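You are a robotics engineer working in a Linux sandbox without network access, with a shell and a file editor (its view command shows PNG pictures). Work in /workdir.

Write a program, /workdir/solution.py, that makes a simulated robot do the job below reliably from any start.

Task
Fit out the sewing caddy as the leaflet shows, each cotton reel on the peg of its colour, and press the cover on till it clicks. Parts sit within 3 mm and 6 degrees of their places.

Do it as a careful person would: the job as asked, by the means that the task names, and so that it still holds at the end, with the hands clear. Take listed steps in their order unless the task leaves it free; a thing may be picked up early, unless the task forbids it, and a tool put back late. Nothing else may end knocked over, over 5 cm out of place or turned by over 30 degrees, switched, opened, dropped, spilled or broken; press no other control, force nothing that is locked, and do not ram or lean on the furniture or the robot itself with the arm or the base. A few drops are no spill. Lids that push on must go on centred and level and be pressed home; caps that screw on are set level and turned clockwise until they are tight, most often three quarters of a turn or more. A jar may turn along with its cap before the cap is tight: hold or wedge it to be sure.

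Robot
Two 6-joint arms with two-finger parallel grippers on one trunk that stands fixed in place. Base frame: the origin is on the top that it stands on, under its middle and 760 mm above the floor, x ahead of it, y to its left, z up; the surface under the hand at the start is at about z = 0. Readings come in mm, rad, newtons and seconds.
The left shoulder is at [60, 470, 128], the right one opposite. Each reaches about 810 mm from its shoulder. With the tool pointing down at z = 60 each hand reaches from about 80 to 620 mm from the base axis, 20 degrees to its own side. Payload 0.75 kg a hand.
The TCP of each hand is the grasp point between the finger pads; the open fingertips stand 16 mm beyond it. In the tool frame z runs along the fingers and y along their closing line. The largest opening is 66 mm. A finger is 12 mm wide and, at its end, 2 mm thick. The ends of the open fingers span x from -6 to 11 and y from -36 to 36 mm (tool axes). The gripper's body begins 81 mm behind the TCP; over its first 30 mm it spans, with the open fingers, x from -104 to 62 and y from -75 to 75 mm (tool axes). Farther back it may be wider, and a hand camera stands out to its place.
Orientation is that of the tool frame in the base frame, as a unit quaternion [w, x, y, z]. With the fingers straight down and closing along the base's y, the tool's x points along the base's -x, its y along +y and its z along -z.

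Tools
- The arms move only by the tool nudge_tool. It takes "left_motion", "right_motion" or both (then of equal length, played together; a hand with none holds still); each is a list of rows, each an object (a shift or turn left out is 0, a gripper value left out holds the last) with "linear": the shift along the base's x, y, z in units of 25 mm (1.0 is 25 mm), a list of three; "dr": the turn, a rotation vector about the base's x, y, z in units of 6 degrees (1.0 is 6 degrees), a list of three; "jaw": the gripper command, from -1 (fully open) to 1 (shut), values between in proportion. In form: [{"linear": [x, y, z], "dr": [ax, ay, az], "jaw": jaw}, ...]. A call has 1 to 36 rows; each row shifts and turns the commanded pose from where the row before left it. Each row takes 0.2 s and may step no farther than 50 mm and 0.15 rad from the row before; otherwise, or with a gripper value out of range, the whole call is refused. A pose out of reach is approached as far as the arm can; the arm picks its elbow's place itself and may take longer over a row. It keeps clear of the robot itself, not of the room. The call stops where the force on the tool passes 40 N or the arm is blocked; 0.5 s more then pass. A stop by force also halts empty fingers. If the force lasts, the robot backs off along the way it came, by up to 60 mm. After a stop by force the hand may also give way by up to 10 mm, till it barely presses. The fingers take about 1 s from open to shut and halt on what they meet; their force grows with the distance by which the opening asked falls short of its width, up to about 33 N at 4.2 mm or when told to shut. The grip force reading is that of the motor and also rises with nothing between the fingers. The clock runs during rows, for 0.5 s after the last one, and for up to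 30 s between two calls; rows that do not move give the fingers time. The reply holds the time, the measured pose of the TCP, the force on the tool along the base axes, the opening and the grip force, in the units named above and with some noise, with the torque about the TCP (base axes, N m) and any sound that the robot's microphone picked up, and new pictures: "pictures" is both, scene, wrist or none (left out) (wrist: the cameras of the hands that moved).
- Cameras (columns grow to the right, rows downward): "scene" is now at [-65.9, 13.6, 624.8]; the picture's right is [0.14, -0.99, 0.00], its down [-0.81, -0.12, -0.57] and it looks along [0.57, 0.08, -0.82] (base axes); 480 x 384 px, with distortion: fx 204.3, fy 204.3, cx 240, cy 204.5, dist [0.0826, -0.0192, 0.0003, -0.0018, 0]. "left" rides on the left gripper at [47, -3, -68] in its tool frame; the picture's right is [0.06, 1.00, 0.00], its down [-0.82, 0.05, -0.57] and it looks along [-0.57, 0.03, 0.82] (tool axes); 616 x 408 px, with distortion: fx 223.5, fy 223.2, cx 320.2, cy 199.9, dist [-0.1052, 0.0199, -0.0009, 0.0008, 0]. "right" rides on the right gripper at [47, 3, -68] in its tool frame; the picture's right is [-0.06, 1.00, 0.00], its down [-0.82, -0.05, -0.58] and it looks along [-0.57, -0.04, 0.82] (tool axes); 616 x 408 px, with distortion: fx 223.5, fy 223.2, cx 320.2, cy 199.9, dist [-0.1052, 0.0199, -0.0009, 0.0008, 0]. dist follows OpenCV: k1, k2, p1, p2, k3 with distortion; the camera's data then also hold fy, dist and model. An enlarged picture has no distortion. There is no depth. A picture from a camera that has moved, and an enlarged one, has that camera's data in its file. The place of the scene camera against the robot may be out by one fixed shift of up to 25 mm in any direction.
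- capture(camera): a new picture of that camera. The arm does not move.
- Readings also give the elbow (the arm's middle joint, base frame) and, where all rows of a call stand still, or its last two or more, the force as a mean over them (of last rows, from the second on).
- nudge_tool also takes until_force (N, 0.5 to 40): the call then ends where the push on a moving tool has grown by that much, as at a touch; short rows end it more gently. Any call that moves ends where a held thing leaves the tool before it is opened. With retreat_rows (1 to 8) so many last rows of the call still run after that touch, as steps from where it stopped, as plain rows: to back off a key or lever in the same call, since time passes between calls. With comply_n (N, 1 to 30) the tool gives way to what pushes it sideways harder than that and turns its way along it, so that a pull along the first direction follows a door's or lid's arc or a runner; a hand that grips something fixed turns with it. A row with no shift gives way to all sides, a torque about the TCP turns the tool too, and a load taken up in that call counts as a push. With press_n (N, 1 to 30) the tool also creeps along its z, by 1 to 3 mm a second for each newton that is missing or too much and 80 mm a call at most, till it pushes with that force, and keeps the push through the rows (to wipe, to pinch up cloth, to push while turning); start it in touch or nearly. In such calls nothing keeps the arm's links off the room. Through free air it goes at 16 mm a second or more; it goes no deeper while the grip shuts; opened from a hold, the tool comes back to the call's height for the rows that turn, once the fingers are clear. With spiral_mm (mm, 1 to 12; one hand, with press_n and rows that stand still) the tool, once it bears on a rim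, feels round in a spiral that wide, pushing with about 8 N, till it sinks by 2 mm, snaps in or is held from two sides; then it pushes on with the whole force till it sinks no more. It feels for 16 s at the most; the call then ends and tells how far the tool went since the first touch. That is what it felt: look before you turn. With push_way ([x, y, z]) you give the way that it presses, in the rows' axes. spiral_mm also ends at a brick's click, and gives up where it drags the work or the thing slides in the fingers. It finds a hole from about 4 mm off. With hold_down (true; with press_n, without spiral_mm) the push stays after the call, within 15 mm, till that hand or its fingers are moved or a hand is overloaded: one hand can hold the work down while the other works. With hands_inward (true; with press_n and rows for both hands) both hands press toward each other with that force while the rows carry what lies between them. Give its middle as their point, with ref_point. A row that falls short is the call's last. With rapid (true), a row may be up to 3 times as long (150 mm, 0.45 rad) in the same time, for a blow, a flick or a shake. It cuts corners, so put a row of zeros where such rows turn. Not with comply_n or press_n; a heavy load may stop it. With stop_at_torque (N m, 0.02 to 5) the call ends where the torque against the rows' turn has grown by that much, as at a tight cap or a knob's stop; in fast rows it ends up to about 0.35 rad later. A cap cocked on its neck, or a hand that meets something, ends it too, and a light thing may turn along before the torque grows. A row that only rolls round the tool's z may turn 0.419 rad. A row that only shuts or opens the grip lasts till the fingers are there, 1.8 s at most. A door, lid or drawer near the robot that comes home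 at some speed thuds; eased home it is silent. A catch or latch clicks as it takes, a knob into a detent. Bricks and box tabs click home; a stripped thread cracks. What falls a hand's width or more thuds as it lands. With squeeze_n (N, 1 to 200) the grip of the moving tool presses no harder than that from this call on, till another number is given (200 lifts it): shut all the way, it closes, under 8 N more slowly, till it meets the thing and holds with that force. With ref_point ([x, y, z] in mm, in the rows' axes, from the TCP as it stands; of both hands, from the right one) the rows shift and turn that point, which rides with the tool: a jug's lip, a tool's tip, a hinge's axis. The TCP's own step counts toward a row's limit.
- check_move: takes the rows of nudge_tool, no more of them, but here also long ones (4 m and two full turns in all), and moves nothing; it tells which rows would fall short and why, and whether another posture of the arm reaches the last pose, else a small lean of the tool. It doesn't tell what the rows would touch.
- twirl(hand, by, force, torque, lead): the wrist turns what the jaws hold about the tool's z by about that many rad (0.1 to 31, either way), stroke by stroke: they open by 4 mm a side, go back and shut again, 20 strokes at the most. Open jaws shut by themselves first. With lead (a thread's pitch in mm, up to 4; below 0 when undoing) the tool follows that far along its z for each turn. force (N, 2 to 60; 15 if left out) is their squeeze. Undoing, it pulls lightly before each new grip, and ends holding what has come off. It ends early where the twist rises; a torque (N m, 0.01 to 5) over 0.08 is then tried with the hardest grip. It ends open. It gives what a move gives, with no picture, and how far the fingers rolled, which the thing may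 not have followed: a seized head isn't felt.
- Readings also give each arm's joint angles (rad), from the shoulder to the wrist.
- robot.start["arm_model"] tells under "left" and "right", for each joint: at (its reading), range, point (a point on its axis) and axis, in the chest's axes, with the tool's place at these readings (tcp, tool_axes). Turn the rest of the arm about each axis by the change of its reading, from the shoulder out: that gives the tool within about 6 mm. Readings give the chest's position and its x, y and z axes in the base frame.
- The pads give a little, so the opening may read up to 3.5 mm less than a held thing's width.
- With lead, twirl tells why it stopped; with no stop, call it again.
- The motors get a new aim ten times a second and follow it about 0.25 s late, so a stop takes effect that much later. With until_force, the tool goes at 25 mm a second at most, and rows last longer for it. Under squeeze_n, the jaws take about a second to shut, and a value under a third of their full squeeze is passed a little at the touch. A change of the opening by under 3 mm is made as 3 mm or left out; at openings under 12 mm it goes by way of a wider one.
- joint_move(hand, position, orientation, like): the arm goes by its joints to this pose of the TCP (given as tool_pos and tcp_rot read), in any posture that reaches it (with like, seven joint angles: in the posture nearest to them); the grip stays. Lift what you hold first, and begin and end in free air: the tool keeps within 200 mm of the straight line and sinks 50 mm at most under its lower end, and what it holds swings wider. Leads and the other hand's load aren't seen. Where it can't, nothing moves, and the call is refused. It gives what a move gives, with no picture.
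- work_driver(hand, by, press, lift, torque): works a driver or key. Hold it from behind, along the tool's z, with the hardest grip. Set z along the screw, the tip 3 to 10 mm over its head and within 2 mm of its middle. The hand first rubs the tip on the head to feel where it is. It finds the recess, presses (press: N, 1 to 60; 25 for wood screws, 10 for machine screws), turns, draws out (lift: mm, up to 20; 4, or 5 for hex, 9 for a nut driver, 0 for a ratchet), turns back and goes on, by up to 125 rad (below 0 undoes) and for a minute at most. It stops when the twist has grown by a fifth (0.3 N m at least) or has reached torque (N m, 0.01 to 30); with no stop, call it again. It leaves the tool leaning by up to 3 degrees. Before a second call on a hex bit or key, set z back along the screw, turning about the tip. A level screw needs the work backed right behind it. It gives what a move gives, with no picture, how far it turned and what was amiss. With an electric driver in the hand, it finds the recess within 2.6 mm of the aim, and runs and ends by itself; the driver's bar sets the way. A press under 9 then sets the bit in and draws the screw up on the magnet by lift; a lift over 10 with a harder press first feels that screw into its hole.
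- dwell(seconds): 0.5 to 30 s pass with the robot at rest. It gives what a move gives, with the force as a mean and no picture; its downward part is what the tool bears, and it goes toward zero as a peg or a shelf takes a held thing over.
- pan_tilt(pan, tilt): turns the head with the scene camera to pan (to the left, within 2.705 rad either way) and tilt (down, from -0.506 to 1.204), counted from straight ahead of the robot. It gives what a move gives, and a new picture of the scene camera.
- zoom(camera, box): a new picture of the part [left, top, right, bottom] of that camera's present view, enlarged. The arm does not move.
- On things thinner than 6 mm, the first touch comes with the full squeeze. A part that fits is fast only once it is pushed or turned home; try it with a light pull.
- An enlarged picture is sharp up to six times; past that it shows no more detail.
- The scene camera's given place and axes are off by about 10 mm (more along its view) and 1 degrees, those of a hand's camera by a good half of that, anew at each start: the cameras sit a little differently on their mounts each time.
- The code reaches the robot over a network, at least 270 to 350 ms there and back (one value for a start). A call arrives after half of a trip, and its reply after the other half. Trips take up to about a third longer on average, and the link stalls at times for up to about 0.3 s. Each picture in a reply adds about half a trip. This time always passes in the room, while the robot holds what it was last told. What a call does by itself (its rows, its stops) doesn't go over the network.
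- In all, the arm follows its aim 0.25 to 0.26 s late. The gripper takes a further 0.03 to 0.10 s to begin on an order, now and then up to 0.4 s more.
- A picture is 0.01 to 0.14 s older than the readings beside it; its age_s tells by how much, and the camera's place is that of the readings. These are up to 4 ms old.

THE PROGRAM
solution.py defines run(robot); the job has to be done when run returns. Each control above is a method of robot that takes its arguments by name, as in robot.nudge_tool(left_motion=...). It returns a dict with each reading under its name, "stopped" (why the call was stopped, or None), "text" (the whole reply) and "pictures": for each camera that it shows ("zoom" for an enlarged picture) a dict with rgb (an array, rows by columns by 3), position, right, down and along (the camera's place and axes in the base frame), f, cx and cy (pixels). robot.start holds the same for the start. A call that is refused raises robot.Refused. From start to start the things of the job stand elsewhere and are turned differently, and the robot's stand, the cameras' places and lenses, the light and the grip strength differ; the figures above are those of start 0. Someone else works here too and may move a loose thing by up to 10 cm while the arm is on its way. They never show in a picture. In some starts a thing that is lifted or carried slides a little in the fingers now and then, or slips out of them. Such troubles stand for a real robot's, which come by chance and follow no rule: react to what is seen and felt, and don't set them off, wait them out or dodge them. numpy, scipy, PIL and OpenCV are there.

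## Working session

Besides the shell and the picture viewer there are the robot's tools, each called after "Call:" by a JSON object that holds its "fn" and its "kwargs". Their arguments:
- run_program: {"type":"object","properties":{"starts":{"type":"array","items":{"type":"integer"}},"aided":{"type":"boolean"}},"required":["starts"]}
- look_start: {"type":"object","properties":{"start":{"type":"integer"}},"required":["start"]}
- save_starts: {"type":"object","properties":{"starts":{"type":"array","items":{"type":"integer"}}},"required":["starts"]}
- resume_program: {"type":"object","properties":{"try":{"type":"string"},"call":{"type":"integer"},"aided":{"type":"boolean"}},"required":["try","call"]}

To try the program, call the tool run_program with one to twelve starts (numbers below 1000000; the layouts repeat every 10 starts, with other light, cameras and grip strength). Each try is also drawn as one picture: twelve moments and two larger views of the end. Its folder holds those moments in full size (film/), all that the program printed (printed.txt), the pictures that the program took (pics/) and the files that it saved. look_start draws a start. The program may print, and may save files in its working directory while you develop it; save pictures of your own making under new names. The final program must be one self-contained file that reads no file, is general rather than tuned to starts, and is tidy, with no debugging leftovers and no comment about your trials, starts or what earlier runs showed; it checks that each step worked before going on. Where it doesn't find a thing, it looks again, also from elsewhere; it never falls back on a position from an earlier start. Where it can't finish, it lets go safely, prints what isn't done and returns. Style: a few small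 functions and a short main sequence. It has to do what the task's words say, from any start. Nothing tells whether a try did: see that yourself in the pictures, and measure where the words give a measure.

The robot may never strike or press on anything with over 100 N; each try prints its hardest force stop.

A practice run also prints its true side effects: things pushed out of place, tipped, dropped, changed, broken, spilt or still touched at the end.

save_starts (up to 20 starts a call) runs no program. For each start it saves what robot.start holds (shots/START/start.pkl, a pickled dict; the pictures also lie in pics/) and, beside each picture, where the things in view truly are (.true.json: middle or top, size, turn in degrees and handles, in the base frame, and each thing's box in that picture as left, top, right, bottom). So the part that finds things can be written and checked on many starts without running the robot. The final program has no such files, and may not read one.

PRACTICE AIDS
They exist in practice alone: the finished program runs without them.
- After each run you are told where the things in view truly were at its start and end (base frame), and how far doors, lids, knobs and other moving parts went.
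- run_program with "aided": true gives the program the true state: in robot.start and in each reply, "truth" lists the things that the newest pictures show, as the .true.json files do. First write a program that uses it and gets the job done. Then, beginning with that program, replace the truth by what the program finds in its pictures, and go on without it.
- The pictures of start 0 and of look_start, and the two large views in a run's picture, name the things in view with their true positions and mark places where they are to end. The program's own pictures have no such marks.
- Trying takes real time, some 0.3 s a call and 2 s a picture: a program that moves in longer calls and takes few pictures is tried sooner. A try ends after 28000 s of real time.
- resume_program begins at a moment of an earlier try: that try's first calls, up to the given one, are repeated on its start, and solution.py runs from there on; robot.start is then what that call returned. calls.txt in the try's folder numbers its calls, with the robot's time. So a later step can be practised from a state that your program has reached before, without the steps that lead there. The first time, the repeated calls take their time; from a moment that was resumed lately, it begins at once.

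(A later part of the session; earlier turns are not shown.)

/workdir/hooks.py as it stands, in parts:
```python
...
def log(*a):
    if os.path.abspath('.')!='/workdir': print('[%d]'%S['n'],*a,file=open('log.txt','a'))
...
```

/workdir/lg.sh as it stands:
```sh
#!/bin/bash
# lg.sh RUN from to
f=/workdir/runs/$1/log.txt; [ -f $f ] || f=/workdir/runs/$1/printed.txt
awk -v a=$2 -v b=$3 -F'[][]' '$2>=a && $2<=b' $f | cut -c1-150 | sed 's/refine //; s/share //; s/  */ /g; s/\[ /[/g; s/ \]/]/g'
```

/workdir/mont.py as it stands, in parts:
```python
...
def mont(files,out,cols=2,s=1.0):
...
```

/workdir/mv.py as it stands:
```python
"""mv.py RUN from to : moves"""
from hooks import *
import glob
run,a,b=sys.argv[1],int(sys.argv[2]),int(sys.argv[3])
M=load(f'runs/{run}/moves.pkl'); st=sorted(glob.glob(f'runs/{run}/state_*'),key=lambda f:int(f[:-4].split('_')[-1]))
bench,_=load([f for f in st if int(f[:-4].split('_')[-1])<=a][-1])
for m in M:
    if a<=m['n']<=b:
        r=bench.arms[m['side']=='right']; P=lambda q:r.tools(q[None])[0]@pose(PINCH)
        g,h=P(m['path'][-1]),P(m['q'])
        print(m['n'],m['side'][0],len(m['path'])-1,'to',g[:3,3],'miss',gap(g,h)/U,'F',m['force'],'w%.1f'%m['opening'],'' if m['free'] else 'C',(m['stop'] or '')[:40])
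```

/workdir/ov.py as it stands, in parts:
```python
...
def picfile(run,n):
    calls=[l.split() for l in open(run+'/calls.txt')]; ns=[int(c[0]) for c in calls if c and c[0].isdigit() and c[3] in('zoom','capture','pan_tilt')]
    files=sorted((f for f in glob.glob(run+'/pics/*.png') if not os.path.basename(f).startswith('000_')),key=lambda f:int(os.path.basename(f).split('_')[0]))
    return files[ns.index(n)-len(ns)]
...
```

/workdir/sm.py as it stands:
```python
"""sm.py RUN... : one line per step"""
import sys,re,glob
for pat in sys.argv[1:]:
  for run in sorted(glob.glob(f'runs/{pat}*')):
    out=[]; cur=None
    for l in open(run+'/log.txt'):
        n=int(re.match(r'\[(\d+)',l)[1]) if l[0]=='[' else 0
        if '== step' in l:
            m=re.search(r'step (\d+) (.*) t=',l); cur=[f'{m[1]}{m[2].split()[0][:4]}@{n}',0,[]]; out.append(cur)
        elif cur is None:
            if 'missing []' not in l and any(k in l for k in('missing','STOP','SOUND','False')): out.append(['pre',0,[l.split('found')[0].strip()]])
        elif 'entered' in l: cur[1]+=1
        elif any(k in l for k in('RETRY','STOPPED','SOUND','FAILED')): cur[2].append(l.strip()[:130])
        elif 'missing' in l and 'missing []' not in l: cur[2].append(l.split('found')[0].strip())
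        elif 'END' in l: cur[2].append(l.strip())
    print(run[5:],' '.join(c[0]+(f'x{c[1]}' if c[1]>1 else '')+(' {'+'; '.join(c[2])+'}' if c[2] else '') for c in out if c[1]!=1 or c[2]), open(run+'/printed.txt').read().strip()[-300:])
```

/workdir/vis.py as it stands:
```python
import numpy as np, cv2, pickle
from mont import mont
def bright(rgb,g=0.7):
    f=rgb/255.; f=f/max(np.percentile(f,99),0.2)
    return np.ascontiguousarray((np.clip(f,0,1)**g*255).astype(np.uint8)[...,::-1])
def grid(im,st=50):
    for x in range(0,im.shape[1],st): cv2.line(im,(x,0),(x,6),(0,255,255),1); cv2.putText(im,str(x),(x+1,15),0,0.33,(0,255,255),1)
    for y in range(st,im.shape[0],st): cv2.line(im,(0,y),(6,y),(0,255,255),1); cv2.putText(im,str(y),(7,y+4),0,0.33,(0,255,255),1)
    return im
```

Call:
{"fn": "run_program", "kwargs": {"starts": [40,41,42,43,44,45,46,47,48,49,50,51]}}

```text
start 40: the program ran to its end; ended at 1168 s after 694 calls; force stops 0; side effects: none; picture: runs/030_start40/film.png
truly, at the start (base frame, mm): reel rack middle [458.0, 15.0, 35.0], turned -90.0 degrees; red cotton reel middle [442.0, 192.0, 29.0], turned -90.0 degrees; orange cotton reel middle [507.0, 223.0, 29.0], turned 43.0 degrees; yellow cotton reel middle [375.0, 192.0, 29.0], turned -90.0 degrees; green cotton reel middle [481.0, 375.0, 12.0], turned -177.0 degrees; blue cotton reel middle [103.0, 253.0, 20.0], turned 7.0 degrees; purple cotton reel middle [442.0, 252.0, 29.0], turned -90.0 degrees; long divider middle [510.0, 15.0, 27.0], turned -90.0 degrees; short divider middle [540.0, 90.0, 27.0], turned -90.0 degrees; short divider middle [540.0, -60.0, 27.0], turned -90.0 degrees; needle wheel middle [391.0, 382.0, 9.0], turned -170.0 degrees; tape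 measure middle [245.0, 192.0, 18.0], turned -90.0 degrees; pin cushion middle [366.0, 247.0, 25.0], turned 162.0 degrees; brass thimble middle [245.0, 252.0, 20.0], turned -90.0 degrees; white bobbin middle [235.0, 411.0, 6.0], turned -21.0 degrees; white bobbin middle [306.0, 228.0, 15.0], turned 15.0 degrees
truly, at the end (base frame, mm): reel rack middle [372.0, 15.0, 31.0], turned -90.0 degrees; red cotton reel middle [376.0, 114.0, 41.0], turned -104.0 degrees; orange cotton reel middle [376.0, 74.0, 41.0], turned 13.0 degrees; yellow cotton reel middle [376.0, 35.0, 41.0], turned -118.0 degrees; green cotton reel middle [375.0, -5.0, 41.0], turned 71.0 degrees; blue cotton reel middle [376.0, -46.0, 41.0], turned 8.0 degrees; purple cotton reel middle [376.0, -86.0, 41.0], turned -164.0 degrees; long divider middle [343.0, 14.0, 31.0], turned -90.0 degrees; short divider middle [283.0, -28.0, 31.0], turned 0.0 degrees; short divider middle [282.0, 58.0, 31.0], turned 180.0 degrees; needle wheel middle [263.0, 100.0, 28.0], turned 160.0 degrees; tape measure middle [263.0, -71.0, 28.0], turned -90.0 degrees; pin cushion middle [262.0, 14.0, 35.0], turned 57.0 degrees; brass thimble middle [315.0, 99.0, 30.0], turned -80.0 degrees; white bobbin middle [315.0, -71.0, 25.0], turned 79.0 degrees; white bobbin middle [315.0, -70.0, 37.0], turned -19.0 degrees

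start 41: the program ran to its end; ended at 1092 s after 692 calls; force stops 0; side effects: none; picture: runs/030_start41/film.png
truly, at the start (base frame, mm): reel rack middle [408.0, 15.0, 35.0], turned -90.0 degrees; red cotton reel middle [392.0, 192.0, 29.0], turned -90.0 degrees; orange cotton reel middle [482.0, 212.0, 29.0], turned 153.0 degrees; yellow cotton reel middle [325.0, 192.0, 29.0], turned -90.0 degrees; green cotton reel middle [401.0, 330.0, 29.0], turned -116.0 degrees; blue cotton reel middle [325.0, 410.0, 20.0], turned 87.0 degrees; purple cotton reel middle [388.0, 267.0, 29.0], turned 32.0 degrees; long divider middle [460.0, 15.0, 27.0], turned -90.0 degrees; short divider middle [490.0, 90.0, 27.0], turned -90.0 degrees; short divider middle [490.0, -60.0, 27.0], turned -90.0 degrees; needle wheel middle [216.0, 337.0, 18.0], turned -78.0 degrees; tape measure middle [195.0, 192.0, 18.0], turned -90.0 degrees; pin cushion middle [325.0, 252.0, 25.0], turned -90.0 degrees; brass thimble middle [197.0, 266.0, 20.0], turned 128.0 degrees; white bobbin middle [110.0, 221.0, 6.0], turned -19.0 degrees; white bobbin middle [238.0, 242.0, 15.0], turned 40.0 degrees
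truly, at the end (base frame, mm): reel rack middle [322.0, 14.0, 31.0], turned -91.0 degrees; red cotton reel middle [327.0, 113.0, 41.0], turned -90.0 degrees; orange cotton reel middle [326.0, 74.0, 41.0], turned 108.0 degrees; yellow cotton reel middle [326.0, 33.0, 41.0], turned -104.0 degrees; green cotton reel middle [326.0, -6.0, 41.0], turned -179.0 degrees; blue cotton reel middle [325.0, -46.0, 41.0], turned 31.0 degrees; purple cotton reel middle [325.0, -87.0, 41.0], turned -12.0 degrees; long divider middle [293.0, 13.0, 31.0], turned -90.0 degrees; short divider middle [232.0, 56.0, 31.0], turned 0.0 degrees; short divider middle [232.0, -28.0, 31.0], turned 180.0 degrees; needle wheel middle [212.0, 99.0, 28.0], turned -78.0 degrees; tape measure middle [211.0, -71.0, 28.0], turned -167.0 degrees; pin cushion middle [213.0, 13.0, 35.0], turned 170.0 degrees; brass thimble middle [264.0, 98.0, 30.0], turned 128.0 degrees; white bobbin middle [264.0, -72.0, 25.0], turned 42.0 degrees; white bobbin middle [265.0, -72.0, 48.0], turned 11.0 degrees

start 42: the program ran to its end; ended at 1112 s after 673 calls; force stops 0; side effects: none; picture: runs/030_start42/film.png
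truly, at the start (base frame, mm): reel rack middle [408.0, 65.0, 35.0], turned -90.0 degrees; red cotton reel middle [392.0, 242.0, 29.0], turned -90.0 degrees; orange cotton reel middle [491.0, 266.0, 29.0], turned 14.0 degrees; yellow cotton reel middle [325.0, 242.0, 29.0], turned -90.0 degrees; green cotton reel middle [416.0, 419.0, 12.0], turned -176.0 degrees; blue cotton reel middle [348.0, 365.0, 29.0], turned 33.0 degrees; purple cotton reel middle [377.0, 319.0, 29.0], turned 66.0 degrees; long divider middle [460.0, 65.0, 27.0], turned -90.0 degrees; short divider middle [490.0, 140.0, 27.0], turned -90.0 degrees; short divider middle [490.0, -10.0, 27.0], turned -90.0 degrees; needle wheel middle [58.0, 222.0, 9.0], turned 55.0 degrees; tape measure middle [195.0, 242.0, 18.0], turned -90.0 degrees; pin cushion middle [325.0, 302.0, 25.0], turned -90.0 degrees; brass thimble middle [195.0, 302.0, 20.0], turned -90.0 degrees; white bobbin middle [206.0, 455.0, 6.0], turned -126.0 degrees; white bobbin middle [256.0, 293.0, 15.0], turned -80.0 degrees
truly, at the end (base frame, mm): reel rack middle [323.0, 65.0, 31.0], turned -90.0 degrees; red cotton reel middle [327.0, 165.0, 41.0], turned -105.0 degrees; orange cotton reel middle [327.0, 125.0, 41.0], turned -16.0 degrees; yellow cotton reel middle [327.0, 85.0, 41.0], turned -119.0 degrees; green cotton reel middle [327.0, 45.0, 41.0], turned 48.0 degrees; blue cotton reel middle [327.0, 5.0, 41.0], turned -37.0 degrees; purple cotton reel middle [327.0, -35.0, 41.0], turned 22.0 degrees; long divider middle [293.0, 66.0, 31.0], turned -90.0 degrees; short divider middle [233.0, 107.0, 31.0], turned 0.0 degrees; short divider middle [232.0, 22.0, 31.0], turned -180.0 degrees; needle wheel middle [213.0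, 149.0, 28.0], turned 102.0 degrees; tape measure middle [213.0, -21.0, 28.0], turned -166.0 degrees; pin cushion middle [213.0, 64.0, 35.0], turned 165.0 degrees; brass thimble middle [265.0, 149.0, 30.0], turned -98.0 degrees; white bobbin middle [265.0, -21.0, 25.0], turned 53.0 degrees; white bobbin middle [265.0, -21.0, 48.0], turned -111.0 degrees

start 43: the program ran to its end; ended at 1094 s after 675 calls; force stops 0; side effects: none; picture: runs/030_start43/film.png
truly, at the start (base frame, mm): reel rack middle [408.0, 15.0, 35.0], turned -90.0 degrees; red cotton reel middle [392.0, 192.0, 29.0], turned -90.0 degrees; orange cotton reel middle [539.0, 234.0, 12.0], turned 97.0 degrees; yellow cotton reel middle [325.0, 192.0, 29.0], turned -90.0 degrees; green cotton reel middle [421.0, 318.0, 29.0], turned 86.0 degrees; blue cotton reel middle [193.0, 421.0, 20.0], turned 156.0 degrees; purple cotton reel middle [392.0, 252.0, 29.0], turned -90.0 degrees; long divider middle [460.0, 15.0, 27.0], turned -90.0 degrees; short divider middle [490.0, 90.0, 27.0], turned -90.0 degrees; short divider middle [490.0, -60.0, 27.0], turned -90.0 degrees; needle wheel middle [77.0, 181.0, 9.0], turned -176.0 degrees; tape measure middle [195.0, 192.0, 18.0], turned -90.0 degrees; pin cushion middle [325.0, 252.0, 25.0], turned -90.0 degrees; brass thimble middle [226.0, 241.0, 20.0], turned 109.0 degrees; white bobbin middle [333.0, 428.0, 6.0], turned 124.0 degrees; white bobbin middle [152.0, 249.0, 10.0], turned 84.0 degrees
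truly, at the end (base frame, mm): reel rack middle [322.0, 15.0, 31.0], turned -90.0 degrees; red cotton reel middle [327.0, 114.0, 41.0], turned -104.0 degrees; orange cotton reel middle [327.0, 74.0, 41.0], turned -41.0 degrees; yellow cotton reel middle [327.0, 35.0, 41.0], turned -119.0 degrees; green cotton reel middle [327.0, -6.0, 41.0], turned 41.0 degrees; blue cotton reel middle [326.0, -46.0, 41.0], turned -160.0 degrees; purple cotton reel middle [326.0, -86.0, 41.0], turned -151.0 degrees; long divider middle [293.0, 14.0, 31.0], turned -90.0 degrees; short divider middle [232.0, 57.0, 31.0], turned 0.0 degrees; short divider middle [232.0, -28.0, 31.0], turned 180.0 degrees; needle wheel middle [213.0, 98.0, 28.0], turned -131.0 degrees; tape measure middle [212.0, -71.0, 28.0], turned -166.0 degrees; pin cushion middle [212.0, 13.0, 35.0], turned -179.0 degrees; brass thimble middle [264.0, 98.0, 30.0], turned 111.0 degrees; white bobbin middle [264.0, -71.0, 37.0], turned 65.0 degrees; white bobbin middle [264.0, -70.0, 25.0], turned -128.0 degrees

start 44: the program ran to its end; ended at 1043 s after 660 calls; force stops 0; side effects: none; picture: runs/030_start44/film.png
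truly, at the start (base frame, mm): reel rack middle [458.0, 15.0, 35.0], turned -90.0 degrees; red cotton reel middle [442.0, 192.0, 29.0], turned -90.0 degrees; orange cotton reel middle [540.0, 187.0, 29.0], turned 139.0 degrees; yellow cotton reel middle [375.0, 192.0, 29.0], turned -90.0 degrees; green cotton reel middle [482.0, 369.0, 12.0], turned 4.0 degrees; blue cotton reel middle [119.0, 167.0, 20.0], turned -22.0 degrees; purple cotton reel middle [442.0, 252.0, 29.0], turned -90.0 degrees; long divider middle [510.0, 15.0, 27.0], turned -90.0 degrees; short divider middle [540.0, 90.0, 27.0], turned -90.0 degrees; short divider middle [540.0, -60.0, 27.0], turned -90.0 degrees; needle wheel middle [219.0, 442.0, 9.0], turned -12.0 degrees; tape measure middle [217.0, 201.0, 18.0], turned -175.0 degrees; pin cushion middle [375.0, 252.0, 25.0], turned -90.0 degrees; brass thimble middle [310.0, 229.0, 20.0], turned 70.0 degrees; white bobbin middle [245.0, 356.0, 6.0], turned 141.0 degrees; white bobbin middle [304.0, 263.0, 15.0], turned 1.0 degrees
truly, at the end (base frame, mm): reel rack middle [372.0, 15.0, 31.0], turned -91.0 degrees; red cotton reel middle [377.0, 115.0, 41.0], turned -106.0 degrees; orange cotton reel middle [376.0, 75.0, 41.0], turned 94.0 degrees; yellow cotton reel middle [376.0, 34.0, 41.0], turned -120.0 degrees; green cotton reel middle [375.0, -5.0, 41.0], turned 141.0 degrees; blue cotton reel middle [375.0, -44.0, 41.0], turned -23.0 degrees; purple cotton reel middle [375.0, -85.0, 41.0], turned -152.0 degrees; long divider middle [342.0, 14.0, 31.0], turned -90.0 degrees; short divider middle [283.0, 57.0, 31.0], turned 0.0 degrees; short divider middle [281.0, -28.0, 31.0], turned 180.0 degrees; needle wheel middle [262.0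, 99.0, 28.0], turned -12.0 degrees; tape measure middle [262.0, -71.0, 28.0], turned 179.0 degrees; pin cushion middle [263.0, 14.0, 35.0], turned 165.0 degrees; brass thimble middle [315.0, 99.0, 30.0], turned 46.0 degrees; white bobbin middle [314.0, -70.0, 25.0], turned 156.0 degrees; white bobbin middle [314.0, -70.0, 48.0], turned -14.0 degrees

start 45: the program ran to its end; ended at 1022 s after 619 calls; force stops 0; side effects: none; picture: runs/030_start45/film.png
truly, at the start (base frame, mm): reel rack middle [458.0, 15.0, 35.0], turned -90.0 degrees; red cotton reel middle [442.0, 192.0, 29.0], turned -90.0 degrees; orange cotton reel middle [529.0, 211.0, 29.0], turned 4.0 degrees; yellow cotton reel middle [576.0, 211.0, 20.0], turned 91.0 degrees; green cotton reel middle [415.0, 295.0, 29.0], turned -76.0 degrees; blue cotton reel middle [286.0, 390.0, 20.0], turned -55.0 degrees; purple cotton reel middle [442.0, 252.0, 29.0], turned -90.0 degrees; long divider middle [510.0, 15.0, 27.0], turned -90.0 degrees; short divider middle [540.0, 90.0, 27.0], turned -90.0 degrees; short divider middle [540.0, -60.0, 27.0], turned -90.0 degrees; needle wheel middle [386.0, 396.0, 9.0], turned -160.0 degrees; tape measure middle [245.0, 192.0, 18.0], turned -90.0 degrees; pin cushion middle [332.0, 250.0, 25.0], turned -126.0 degrees; brass thimble middle [226.0, 268.0, 20.0], turned -90.0 degrees; white bobbin middle [211.0, 423.0, 6.0], turned -105.0 degrees; white bobbin middle [196.0, 199.0, 6.0], turned 124.0 degrees
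truly, at the end (base frame, mm): reel rack middle [372.0, 15.0, 31.0], turned -90.0 degrees; red cotton reel middle [376.0, 114.0, 41.0], turned -106.0 degrees; orange cotton reel middle [376.0, 75.0, 41.0], turned -26.0 degrees; yellow cotton reel middle [377.0, 35.0, 41.0], turned 16.0 degrees; green cotton reel middle [376.0, -5.0, 41.0], turned -120.0 degrees; blue cotton reel middle [376.0, -46.0, 41.0], turned -115.0 degrees; purple cotton reel middle [376.0, -86.0, 41.0], turned -150.0 degrees; long divider middle [343.0, 14.0, 31.0], turned -90.0 degrees; short divider middle [283.0, 57.0, 31.0], turned 0.0 degrees; short divider middle [282.0, -27.0, 31.0], turned -180.0 degrees; needle wheel middle [262.0, 99.0, 28.0], turned 170.0 degrees; tape measure middle [263.0, -71.0, 28.0], turned -90.0 degrees; pin cushion middle [263.0, 14.0, 35.0], turned 144.0 degrees; brass thimble middle [315.0, 99.0, 30.0], turned -104.0 degrees; white bobbin middle [315.0, -70.0, 37.0], turned 46.0 degrees; white bobbin middle [314.0, -71.0, 25.0], turned 93.0 degrees

start 46: the program ran to its end; ended at 1079 s after 645 calls; force stops 0; side effects: none; picture: runs/030_start46/film.png
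truly, at the start (base frame, mm): reel rack middle [458.0, 15.0, 35.0], turned -90.0 degrees; red cotton reel middle [442.0, 192.0, 29.0], turned -90.0 degrees; orange cotton reel middle [510.0, 192.0, 29.0], turned -90.0 degrees; yellow cotton reel middle [375.0, 192.0, 29.0], turned -90.0 degrees; green cotton reel middle [473.0, 361.0, 12.0], turned 0.0 degrees; blue cotton reel middle [237.0, 426.0, 20.0], turned 80.0 degrees; purple cotton reel middle [476.0, 263.0, 29.0], turned 82.0 degrees; long divider middle [510.0, 15.0, 27.0], turned -90.0 degrees; short divider middle [540.0, 90.0, 27.0], turned -90.0 degrees; short divider middle [540.0, -60.0, 27.0], turned -90.0 degrees; needle wheel middle [400.0, 420.0, 9.0], turned -55.0 degrees; tape measure middle [245.0, 192.0, 18.0], turned -90.0 degrees; pin cushion middle [375.0, 252.0, 25.0], turned -90.0 degrees; brass thimble middle [245.0, 252.0, 20.0], turned -90.0 degrees; white bobbin middle [81.0, 207.0, 6.0], turned 64.0 degrees; white bobbin middle [304.0, 239.0, 15.0], turned 119.0 degrees
truly, at the end (base frame, mm): reel rack middle [372.0, 15.0, 31.0], turned -90.0 degrees; red cotton reel middle [377.0, 115.0, 41.0], turned -105.0 degrees; orange cotton reel middle [377.0, 75.0, 41.0], turned -135.0 degrees; yellow cotton reel middle [377.0, 36.0, 41.0], turned -120.0 degrees; green cotton reel middle [376.0, -4.0, 41.0], turned 107.0 degrees; blue cotton reel middle [376.0, -45.0, 41.0], turned -100.0 degrees; purple cotton reel middle [376.0, -85.0, 41.0], turned 20.0 degrees; long divider middle [343.0, 14.0, 31.0], turned -90.0 degrees; short divider middle [282.0, 57.0, 31.0], turned 0.0 degrees; short divider middle [282.0, -27.0, 31.0], turned 180.0 degrees; needle wheel middle [263.0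, 99.0, 28.0], turned -100.0 degrees; tape measure middle [263.0, -71.0, 28.0], turned -91.0 degrees; pin cushion middle [263.0, 14.0, 35.0], turned 168.0 degrees; brass thimble middle [315.0, 100.0, 30.0], turned -95.0 degrees; white bobbin middle [315.0, -70.0, 48.0], turned 93.0 degrees; white bobbin middle [315.0, -70.0, 37.0], turned 104.0 degrees

start 47: the program ran to its end; ended at 980 s after 592 calls; force stops 0; side effects: none; picture: runs/030_start47/film.png
truly, at the start (base frame, mm): reel rack middle [458.0, 15.0, 35.0], turned -90.0 degrees; red cotton reel middle [442.0, 192.0, 29.0], turned -90.0 degrees; orange cotton reel middle [508.0, 174.0, 29.0], turned -41.0 degrees; yellow cotton reel middle [375.0, 192.0, 29.0], turned -90.0 degrees; green cotton reel middle [586.0, 302.0, 12.0], turned -90.0 degrees; blue cotton reel middle [406.0, 388.0, 20.0], turned 49.0 degrees; purple cotton reel middle [457.0, 273.0, 29.0], turned 123.0 degrees; long divider middle [510.0, 15.0, 27.0], turned -90.0 degrees; short divider middle [540.0, 90.0, 27.0], turned -90.0 degrees; short divider middle [540.0, -60.0, 27.0], turned -90.0 degrees; needle wheel middle [158.0, 182.0, 9.0], turned 3.0 degrees; tape measure middle [245.0, 192.0, 18.0], turned -90.0 degrees; pin cushion middle [375.0, 252.0, 25.0], turned -90.0 degrees; brass thimble middle [245.0, 252.0, 20.0], turned -90.0 degrees; white bobbin middle [231.0, 347.0, 11.0], turned 51.0 degrees; white bobbin middle [310.0, 252.0, 15.0], turned -90.0 degrees
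truly, at the end (base frame, mm): reel rack middle [372.0, 15.0, 31.0], turned -91.0 degrees; red cotton reel middle [377.0, 115.0, 41.0], turned -105.0 degrees; orange cotton reel middle [377.0, 75.0, 41.0], turned -71.0 degrees; yellow cotton reel middle [377.0, 35.0, 41.0], turned -120.0 degrees; green cotton reel middle [376.0, -5.0, 41.0], turned 50.0 degrees; blue cotton reel middle [376.0, -45.0, 41.0], turned -10.0 degrees; purple cotton reel middle [375.0, -85.0, 41.0], turned 63.0 degrees; long divider middle [343.0, 15.0, 31.0], turned -90.0 degrees; short divider middle [282.0, -27.0, 31.0], turned 0.0 degrees; short divider middle [282.0, 58.0, 31.0], turned 180.0 degrees; needle wheel middle [263.0, 99.0, 28.0], turned 33.0 degrees; tape measure middle [262.0, -71.0, 28.0], turned -90.0 degrees; pin cushion middle [263.0, 14.0, 35.0], turned 166.0 degrees; brass thimble middle [315.0, 100.0, 30.0], turned -104.0 degrees; white bobbin middle [314.0, -71.0, 48.0], turned -104.0 degrees; white bobbin middle [314.0, -70.0, 37.0], turned -103.0 degrees

start 48: the program ran to its end; ended at 1014 s after 650 calls; force stops 0; side effects: none; picture: runs/030_start48/film.png
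truly, at the start (base frame, mm): reel rack middle [458.0, 15.0, 35.0], turned -90.0 degrees; red cotton reel middle [442.0, 192.0, 29.0], turned -90.0 degrees; orange cotton reel middle [574.0, 199.0, 20.0], turned 134.0 degrees; yellow cotton reel middle [375.0, 192.0, 29.0], turned -90.0 degrees; green cotton reel middle [460.0, 300.0, 29.0], turned -17.0 degrees; blue cotton reel middle [69.0, 219.0, 20.0], turned 10.0 degrees; purple cotton reel middle [458.0, 241.0, 29.0], turned -38.0 degrees; long divider middle [510.0, 15.0, 27.0], turned -90.0 degrees; short divider middle [540.0, 90.0, 27.0], turned -90.0 degrees; short divider middle [540.0, -60.0, 27.0], turned -90.0 degrees; needle wheel middle [265.0, 328.0, 18.0], turned 3.0 degrees; tape measure middle [245.0, 192.0, 18.0], turned -90.0 degrees; pin cushion middle [380.0, 268.0, 25.0], turned -58.0 degrees; brass thimble middle [195.0, 186.0, 11.0], turned 154.0 degrees; white bobbin middle [408.0, 386.0, 6.0], turned -168.0 degrees; white bobbin middle [260.0, 240.0, 15.0], turned -79.0 degrees
truly, at the end (base frame, mm): reel rack middle [371.0, 15.0, 31.0], turned -90.0 degrees; red cotton reel middle [374.0, 116.0, 41.0], turned -106.0 degrees; orange cotton reel middle [375.0, 75.0, 41.0], turned 89.0 degrees; yellow cotton reel middle [375.0, 36.0, 41.0], turned -103.0 degrees; green cotton reel middle [375.0, -4.0, 41.0], turned -61.0 degrees; blue cotton reel middle [376.0, -45.0, 41.0], turned 34.0 degrees; purple cotton reel middle [375.0, -84.0, 41.0], turned -75.0 degrees; long divider middle [342.0, 14.0, 31.0], turned -90.0 degrees; short divider middle [283.0, 57.0, 31.0], turned 0.0 degrees; short divider middle [282.0, -28.0, 31.0], turned -180.0 degrees; needle wheel middle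 [262.0, 99.0, 28.0], turned -12.0 degrees; tape measure middle [262.0, -71.0, 28.0], turned -91.0 degrees; pin cushion middle [262.0, 14.0, 35.0], turned -149.0 degrees; brass thimble middle [313.0, 99.0, 30.0], turned 94.0 degrees; white bobbin middle [314.0, -70.0, 25.0], turned 178.0 degrees; white bobbin middle [314.0, -70.0, 48.0], turned -96.0 degrees

start 49: the program ran to its end; ended at 1129 s after 693 calls; force stops 0; side effects: none; picture: runs/030_start49/film.png
truly, at the start (base frame, mm): reel rack middle [458.0, 15.0, 35.0], turned -90.0 degrees; red cotton reel middle [442.0, 192.0, 29.0], turned -90.0 degrees; orange cotton reel middle [510.0, 192.0, 29.0], turned -90.0 degrees; yellow cotton reel middle [375.0, 192.0, 29.0], turned -90.0 degrees; green cotton reel middle [487.0, 325.0, 29.0], turned 169.0 degrees; blue cotton reel middle [347.0, 413.0, 20.0], turned -15.0 degrees; purple cotton reel middle [430.0, 239.0, 29.0], turned -174.0 degrees; long divider middle [510.0, 15.0, 27.0], turned -90.0 degrees; short divider middle [540.0, 90.0, 27.0], turned -90.0 degrees; short divider middle [540.0, -60.0, 27.0], turned -90.0 degrees; needle wheel middle [244.0, 345.0, 16.0], turned 32.0 degrees; tape measure middle [194.0, 196.0, 14.0], turned -170.0 degrees; pin cushion middle [375.0, 252.0, 25.0], turned -90.0 degrees; brass thimble middle [245.0, 252.0, 20.0], turned -90.0 degrees; white bobbin middle [311.0, 349.0, 10.0], turned 84.0 degrees; white bobbin middle [296.0, 227.0, 15.0], turned -168.0 degrees
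truly, at the end (base frame, mm): reel rack middle [372.0, 14.0, 31.0], turned -91.0 degrees; red cotton reel middle [376.0, 114.0, 41.0], turned -106.0 degrees; orange cotton reel middle [376.0, 74.0, 41.0], turned -118.0 degrees; yellow cotton reel middle [375.0, 34.0, 41.0], turned -120.0 degrees; green cotton reel middle [375.0, -6.0, 41.0], turned 122.0 degrees; blue cotton reel middle [375.0, -46.0, 41.0], turned -76.0 degrees; purple cotton reel middle [375.0, -86.0, 41.0], turned 139.0 degrees; long divider middle [342.0, 13.0, 31.0], turned -90.0 degrees; short divider middle [282.0, -28.0, 31.0], turned -1.0 degrees; short divider middle [282.0, 57.0, 31.0], turned 180.0 degrees; needle wheel middle [263.0, 99.0, 28.0], turned -102.0 degrees; tape measure middle [262.0, -72.0, 28.0], turned -65.0 degrees; pin cushion middle [262.0, 13.0, 35.0], turned 180.0 degrees; brass thimble middle [315.0, 99.0, 30.0], turned -92.0 degrees; white bobbin middle [314.0, -71.0, 48.0], turned -64.0 degrees; white bobbin middle [314.0, -71.0, 25.0], turned -152.0 degrees

start 50: the program ran to its end; ended at 1021 s after 632 calls; force stops 0; side effects: none; picture: runs/030_start50/film.png
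truly, at the start (base frame, mm): reel rack middle [458.0, 15.0, 35.0], turned -90.0 degrees; red cotton reel middle [442.0, 192.0, 29.0], turned -90.0 degrees; orange cotton reel middle [507.0, 223.0, 29.0], turned 43.0 degrees; yellow cotton reel middle [375.0, 192.0, 29.0], turned -90.0 degrees; green cotton reel middle [481.0, 375.0, 12.0], turned -177.0 degrees; blue cotton reel middle [103.0, 253.0, 20.0], turned 7.0 degrees; purple cotton reel middle [442.0, 252.0, 29.0], turned -90.0 degrees; long divider middle [510.0, 15.0, 27.0], turned -90.0 degrees; short divider middle [540.0, 90.0, 27.0], turned -90.0 degrees; short divider middle [540.0, -60.0, 27.0], turned -90.0 degrees; needle wheel middle [391.0, 382.0, 9.0], turned -170.0 degrees; tape measure middle [245.0, 192.0, 18.0], turned -90.0 degrees; pin cushion middle [366.0, 247.0, 25.0], turned 162.0 degrees; brass thimble middle [245.0, 252.0, 20.0], turned -90.0 degrees; white bobbin middle [235.0, 411.0, 6.0], turned -21.0 degrees; white bobbin middle [306.0, 228.0, 15.0], turned 15.0 degrees
truly, at the end (base frame, mm): reel rack middle [371.0, 16.0, 31.0], turned -91.0 degrees; red cotton reel middle [377.0, 116.0, 41.0], turned -105.0 degrees; orange cotton reel middle [376.0, 76.0, 41.0], turned 28.0 degrees; yellow cotton reel middle [376.0, 36.0, 41.0], turned -120.0 degrees; green cotton reel middle [375.0, -4.0, 41.0], turned 71.0 degrees; blue cotton reel middle [374.0, -43.0, 41.0], turned 8.0 degrees; purple cotton reel middle [375.0, -83.0, 41.0], turned -151.0 degrees; long divider middle [342.0, 15.0, 31.0], turned -90.0 degrees; short divider middle [282.0, -27.0, 31.0], turned 0.0 degrees; short divider middle [283.0, 59.0, 31.0], turned 180.0 degrees; needle wheel middle [261.0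, 102.0, 28.0], turned 175.0 degrees; tape measure middle [262.0, -69.0, 28.0], turned -90.0 degrees; pin cushion middle [262.0, 16.0, 35.0], turned 57.0 degrees; brass thimble middle [313.0, 101.0, 30.0], turned -104.0 degrees; white bobbin middle [314.0, -69.0, 25.0], turned -139.0 degrees; white bobbin middle [313.0, -69.0, 37.0], turned 1.0 degrees

start 51: the program ran to its end; ended at 1003 s after 606 calls; force stops 0; side effects: none; picture: runs/030_start51/film.png
truly, at the start (base frame, mm): reel rack middle [408.0, 15.0, 35.0], turned -90.0 degrees; red cotton reel middle [392.0, 192.0, 29.0], turned -90.0 degrees; orange cotton reel middle [482.0, 212.0, 29.0], turned 153.0 degrees; yellow cotton reel middle [325.0, 192.0, 29.0], turned -90.0 degrees; green cotton reel middle [401.0, 330.0, 29.0], turned -116.0 degrees; blue cotton reel middle [325.0, 410.0, 20.0], turned 87.0 degrees; purple cotton reel middle [388.0, 267.0, 29.0], turned 32.0 degrees; long divider middle [460.0, 15.0, 27.0], turned -90.0 degrees; short divider middle [490.0, 90.0, 27.0], turned -90.0 degrees; short divider middle [490.0, -60.0, 27.0], turned -90.0 degrees; needle wheel middle [216.0, 337.0, 18.0], turned -78.0 degrees; tape measure middle [195.0, 192.0, 18.0], turned -90.0 degrees; pin cushion middle [325.0, 252.0, 25.0], turned -90.0 degrees; brass thimble middle [197.0, 266.0, 20.0], turned 128.0 degrees; white bobbin middle [110.0, 221.0, 6.0], turned -19.0 degrees; white bobbin middle [238.0, 242.0, 15.0], turned 40.0 degrees
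truly, at the end (base frame, mm): reel rack middle [321.0, 15.0, 31.0], turned -90.0 degrees; red cotton reel middle [325.0, 115.0, 41.0], turned -75.0 degrees; orange cotton reel middle [325.0, 75.0, 41.0], turned 121.0 degrees; yellow cotton reel middle [325.0, 35.0, 41.0], turned -105.0 degrees; green cotton reel middle [326.0, -5.0, 41.0], turned -176.0 degrees; blue cotton reel middle [325.0, -46.0, 41.0], turned 28.0 degrees; purple cotton reel middle [326.0, -85.0, 41.0], turned 2.0 degrees; long divider middle [292.0, 14.0, 31.0], turned -90.0 degrees; short divider middle [232.0, -27.0, 31.0], turned 0.0 degrees; short divider middle [232.0, 58.0, 31.0], turned 180.0 degrees; needle wheel middle [212.0, 99.0, 28.0], turned -79.0 degrees; tape measure middle [211.0, -71.0, 28.0], turned -167.0 degrees; pin cushion middle [212.0, 14.0, 35.0], turned 168.0 degrees; brass thimble middle [264.0, 98.0, 30.0], turned 127.0 degrees; white bobbin middle [264.0, -71.0, 25.0], turned 41.0 degrees; white bobbin middle [264.0, -70.0, 48.0], turned 26.0 degrees
```

```bash
cd /workdir; export OMP_NUM_THREADS=1 OPENBLAS_NUM_THREADS=1; cp -r src src_030; python sm.py 030 | cut -c1-700; cat runs/030*/printed.txt | head
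```

```text
030_start40 4gree@164x2 9long@334x2 12tape@439x2 19cove@654 {[687] SOUND 'snap'; [694] END t=1168} 
030_start41 9long@305x4 11pin@412x2 12tape@453x3 19cove@651 {[685] SOUND 'snap'; [692] END t=1092} 
030_start42 19cove@576 {[591] STOPPED nudge_tool stopped in row 5 (right hand): the held thing left the tool; the commanded pose is now the measured one; [591] RETRY the cover is not in the fingers; [591] RETRY the cover is not in the fingers} 19cove@638 {[666] SOUND 'snap'; [673] END t=1111} 
030_start43 5blue@195 {[203]   settled in 3 [-0.7  0.7 18.5] yaw -0.3 FAILED; [203] RETRY the hand does not get round the blue reel} 9long@354x2 19cove@636 {[668] SOUND 'snap'; [675] END t=1094} 
030_start44 7shor@271x2 19cove@612x2 {[653] SOUND 'snap'; [660] END t=1042} 
030_start45 19cove@582 {[612] SOUND 'snap'; [619] END t=1022} 
030_start46 6purp@230 {[246]   settled in 3 [-1.5  0.6 -5.3] yaw 0.2 FAILED} 9long@315x2 11pin@386x2 17bobb@556 {[572]   settled in 3 [-1.3  2.  -2.9] yaw 0.2 FAILED} 19cove@608 {[638] SOUND 'snap'; [645] END t=1079} 
030_start47 19cove@558 {[585] SOUND 'snap'; [592] END t=980} 
030_start48 6purp@229 {[235] RETRY the purple reel is not where it was} 19cove@615 {[643] SOUND 'snap'; [650] END t=1014} 
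030_start49 7shor@252 {[252] RETRY the short divider cannot be gripped} 9long@361x2 19cove@653 {[686] SOUND 'snap'; [693] END t=1129} 
030_start50 17bobb@546 {[562]   settled in 3 [ 1.5 -0.8  4.9] yaw -0.1 FAILED} 18bobb@571 {[588]   settled in 3 [ 0.1 -0.1 -7.1] yaw -0.0 FAILED} 19cove@596 {[625] SOUND 'snap'; [632] END t=1020} 
030_start51 19cove@572 {[599] SOUND 'snap'; [606] END t=1003} 
```

```bash
cd /workdir; export OMP_NUM_THREADS=1 OPENBLAS_NUM_THREADS=1; cat > fin.py <<'E'
"""fin.py RUNPREFIX: view of the filled tray just before the cover, one per run"""
from ov import *
from vis import bright
import re
ims=[]
for run in sorted(glob.glob(f'runs/{sys.argv[1]}*')):
    L=open(run+'/log.txt').read(); m=re.findall(r'\[(\d+)\] == step 19',L)
    if not m: continue
    caps=[int(c[0]) for c in (l.split() for l in open(run+'/calls.txt')) if c and c[0].isdigit() and c[3]=='capture' and int(c[0])>int(m[-1])]
    im=bright(np.float32(Image.open(picfile(run,caps[0])).convert('RGB')))[20:330,110:530].copy(); cv2.putText(im,run.split('start')[1],(5,18),0,.6,(0,255,255),2); ims.append(im)
mont(ims,'v/a.png',4,.95)
E
python fin.py 030; ./lg.sh 030_start43 195 206; python mv.py 030_start43 195 204; ./lg.sh 030_start48 229 278 | cut -c1-260; ./lg.sh 030_start49 248 300 | cut -c1-200; ./lg.sh 030_start42 576 640 | cut -c1-200
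```

```text
[195] green reel [0.7 -1.8 -0.9 0.2 -0. 0.] 0.76 n 197 at [64.4 -21. 40.1] axis [-0.1 -0.2] agree 0.95 confirm<fit_part
[195] == step 5 blue reel t=322
[195] plan l0.9 105/35>-90/35 at [-68.7 406.9 18.8] tilt 0
[197] blue reel [0.3 -0.5 0.4 -0. 0. -0.] 0.89 n 235 at [-70.9 406.9 18.6] axis [0. 0.1] agree 0.93 sight<approach
[197] plan l0.9 105/35>-90/35 at [-70.9 406.9 18.6] tilt 0
[199] blue reel [0.6 -1.1 0.8 -0.3 -0.1 -0.] 0.84 n 221 at [-70.2 405.8 19.3] axis [-0.1 0.3] agree 0.94 confirm<pick
[203] settled in 3 [-0.7 0.7 18.5] yaw -0.3 FAILED
[203] RETRY the hand does not get round the blue reel
196 l 30 to [-58.  366.5  84.3] miss [-0.1 -1.4  0.9 -0.4  0.1 -0.3] F [-1.9, 2.1, 0.9] w36.5  
198 l 4 to [-70.9 406.9  49.6] miss [-1.   0.2 -0.1  0.3  0.3 -0.1] F [-0.4, 0.3, -1.5] w36.5  
200 l 3 to [-70.2 405.8  25.3] miss [-0.3  0.1 18.7  0.2  0.5 -0.4] F [0.1, -1.4, 1.7] w36.5  
201 l 3 to [-70.2 405.8  25.3] miss [-0.5  0.3 18.6  0.2  0.4 -0.2] F [0.9, -0.9, 1.7] w36.5  
202 l 3 to [-70.2 405.8  25.3] miss [-0.6  0.6 18.6  0.3  0.4 -0.3] F [1.1, -1.5, 2.5] w36.5  
203 l 2 to [-70.2 405.8  25.3] miss [-0.7  0.7 18.5 -1.6 -1.4 -0.3] F [1.4, -0.5, 1.1] w36.5  
204 l 3 to [-70.9 406.4  84.4] miss [ 0.6  1.  17.6 -1.4 -1.5 -0.2] F [1.5, -0.3, 1.3] w36.5 C 
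[229] blue reel [1.2 -1.3 -0.9 0.3 0.2 -0.] 0.84 n 186 at [64.3 -60.4 40.2] axis [0.2 -0.2] agree 0.94 confirm<fit_part
[229] == step 6 purple reel t=360
[229] plan l0.5 -45/35>-90/35 at [148.8 227. 27.7] tilt 0
[235] RETRY the purple reel is not where it was
[242] purple reel [-1.7 -4.5 -3.1 -4.4 2.7 0.] 0.11 n 29 at [62. -103.8 37.9] axis [2.7 4.4] agree 0.15 confirm<inspect
[245] purple reel [-1.1 0.9 0.4 -0.5 1.5 0.] 0.15 n 37 at [62.6 -98.4 41.4] axis [1.5 0.5] agree 0.17 confirm<inspect
[249] purple reel [0. -0.6 -0.1 -0.3 -0.1 -0.] 0.79 n 276 at [62.8 -101.8 40.8] axis [-0.1 0.6] agree 0.71 in_hand<look_at_seat
[250] grip 30.0 -> 30.0 F0 moved [0.5 0.4 -0.2]
[252] purple reel [-0.3 -0.4 -0.7 0.8 -0.3 -0.] 0.91 n 164 at [62.5 -101. 40.4] axis [-0.3 -0.8] agree 0.95 confirm<fit_part
[252] == step 7 short divider t=402
[252] plan linf -0/-60>180/-60 at [324.9 -15.2 26.8] tilt 0
[252] plan linf -0/-60>-0/-60 at [324.9 -15.2 26.8] tilt 0
[252] RETRY the short divider cannot be gripped
[259] short divider [-0.1 -0.5 2.8 1.2 -4.1 -1.] 0.24 n 33 at [-31.1 42. 33.3] axis [-4.1 -1.2] agree 0.04 confirm<inspect
[262] short divider [-0.5 -1.3 -0.6 1.1 3.5 -1.] 0.23 n 28 at [-31.5 41.2 29.9] axis [3.4 -1.1] agree 0.01 confirm<inspect
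[576] bobbin [0.3 -0.6 -1.4 -0.1 0.1 0.] 0.77 n 112 at [2.3 -85.6 47.6] axis [0.1 0.1] agree 0.97 confirm<fit_part
[576] == step 19 cover t=964
[576] plan r0.2 -0/20>90/20 at [68.6 -257.4 50.] tilt 0
[581] plan r0.2 -0/20>90/20 at [68.6 -257.4 50.] tilt 0
[583] cover [3. 1.1 -0.1 -0.4 0.5 0.] 0.81 n 138 at [70.7 -255.9 51.2] axis [0.2 0.2] agree 0.95 confirm<sight
[583] plan r0.2 -0/20>90/20 at [70.7 -255.9 51.2] tilt 0
[585] cover [-0.3 0.1 -0.1 -0. 0.1 -0.] 0.80 n 108 at [70.3 -255.8 51.] axis [0.3 0.2] agree 0.95 confirm<pick
[589] settled in 3 [0.4 0.8 0.2] yaw 0.1 
[590] grip 0.0 -> 13.5 F27 moved [0.1 -0.3 -0.]
[591] STOPPED nudge_tool stopped in row 5 (right hand): the held thing left the tool; the commanded pose is now the measured one
[591] RETRY the cover is not in the fingers
[591] RETRY the cover is not in the fingers
[592] grip 8.0 -> 8.0 F0 moved [0.3 0.6 0.2]
[599] cover [-1.8 -1.5 -1.8 -2. 0.1 -2.4] 0.36 n 89 at [-1.8 -1.5 62.2] axis [0.1 2.] agree 0.37 confirm<inspect
[602] cover [0.8 -2.3 3.8 -1.8 -0.2 -1.1] 0.38 n 126 at [0.8 -2.3 67.7] axis [-0.2 1.8] agree 0.09 confirm<inspect
[638] survey missing [] found [('cover', 68, -258, 50, 0)]
[638] == step 19 cover t=1026
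[638] plan r0.2 -0/20>90/20 at [67.6 -258.2 50.] tilt 0
```

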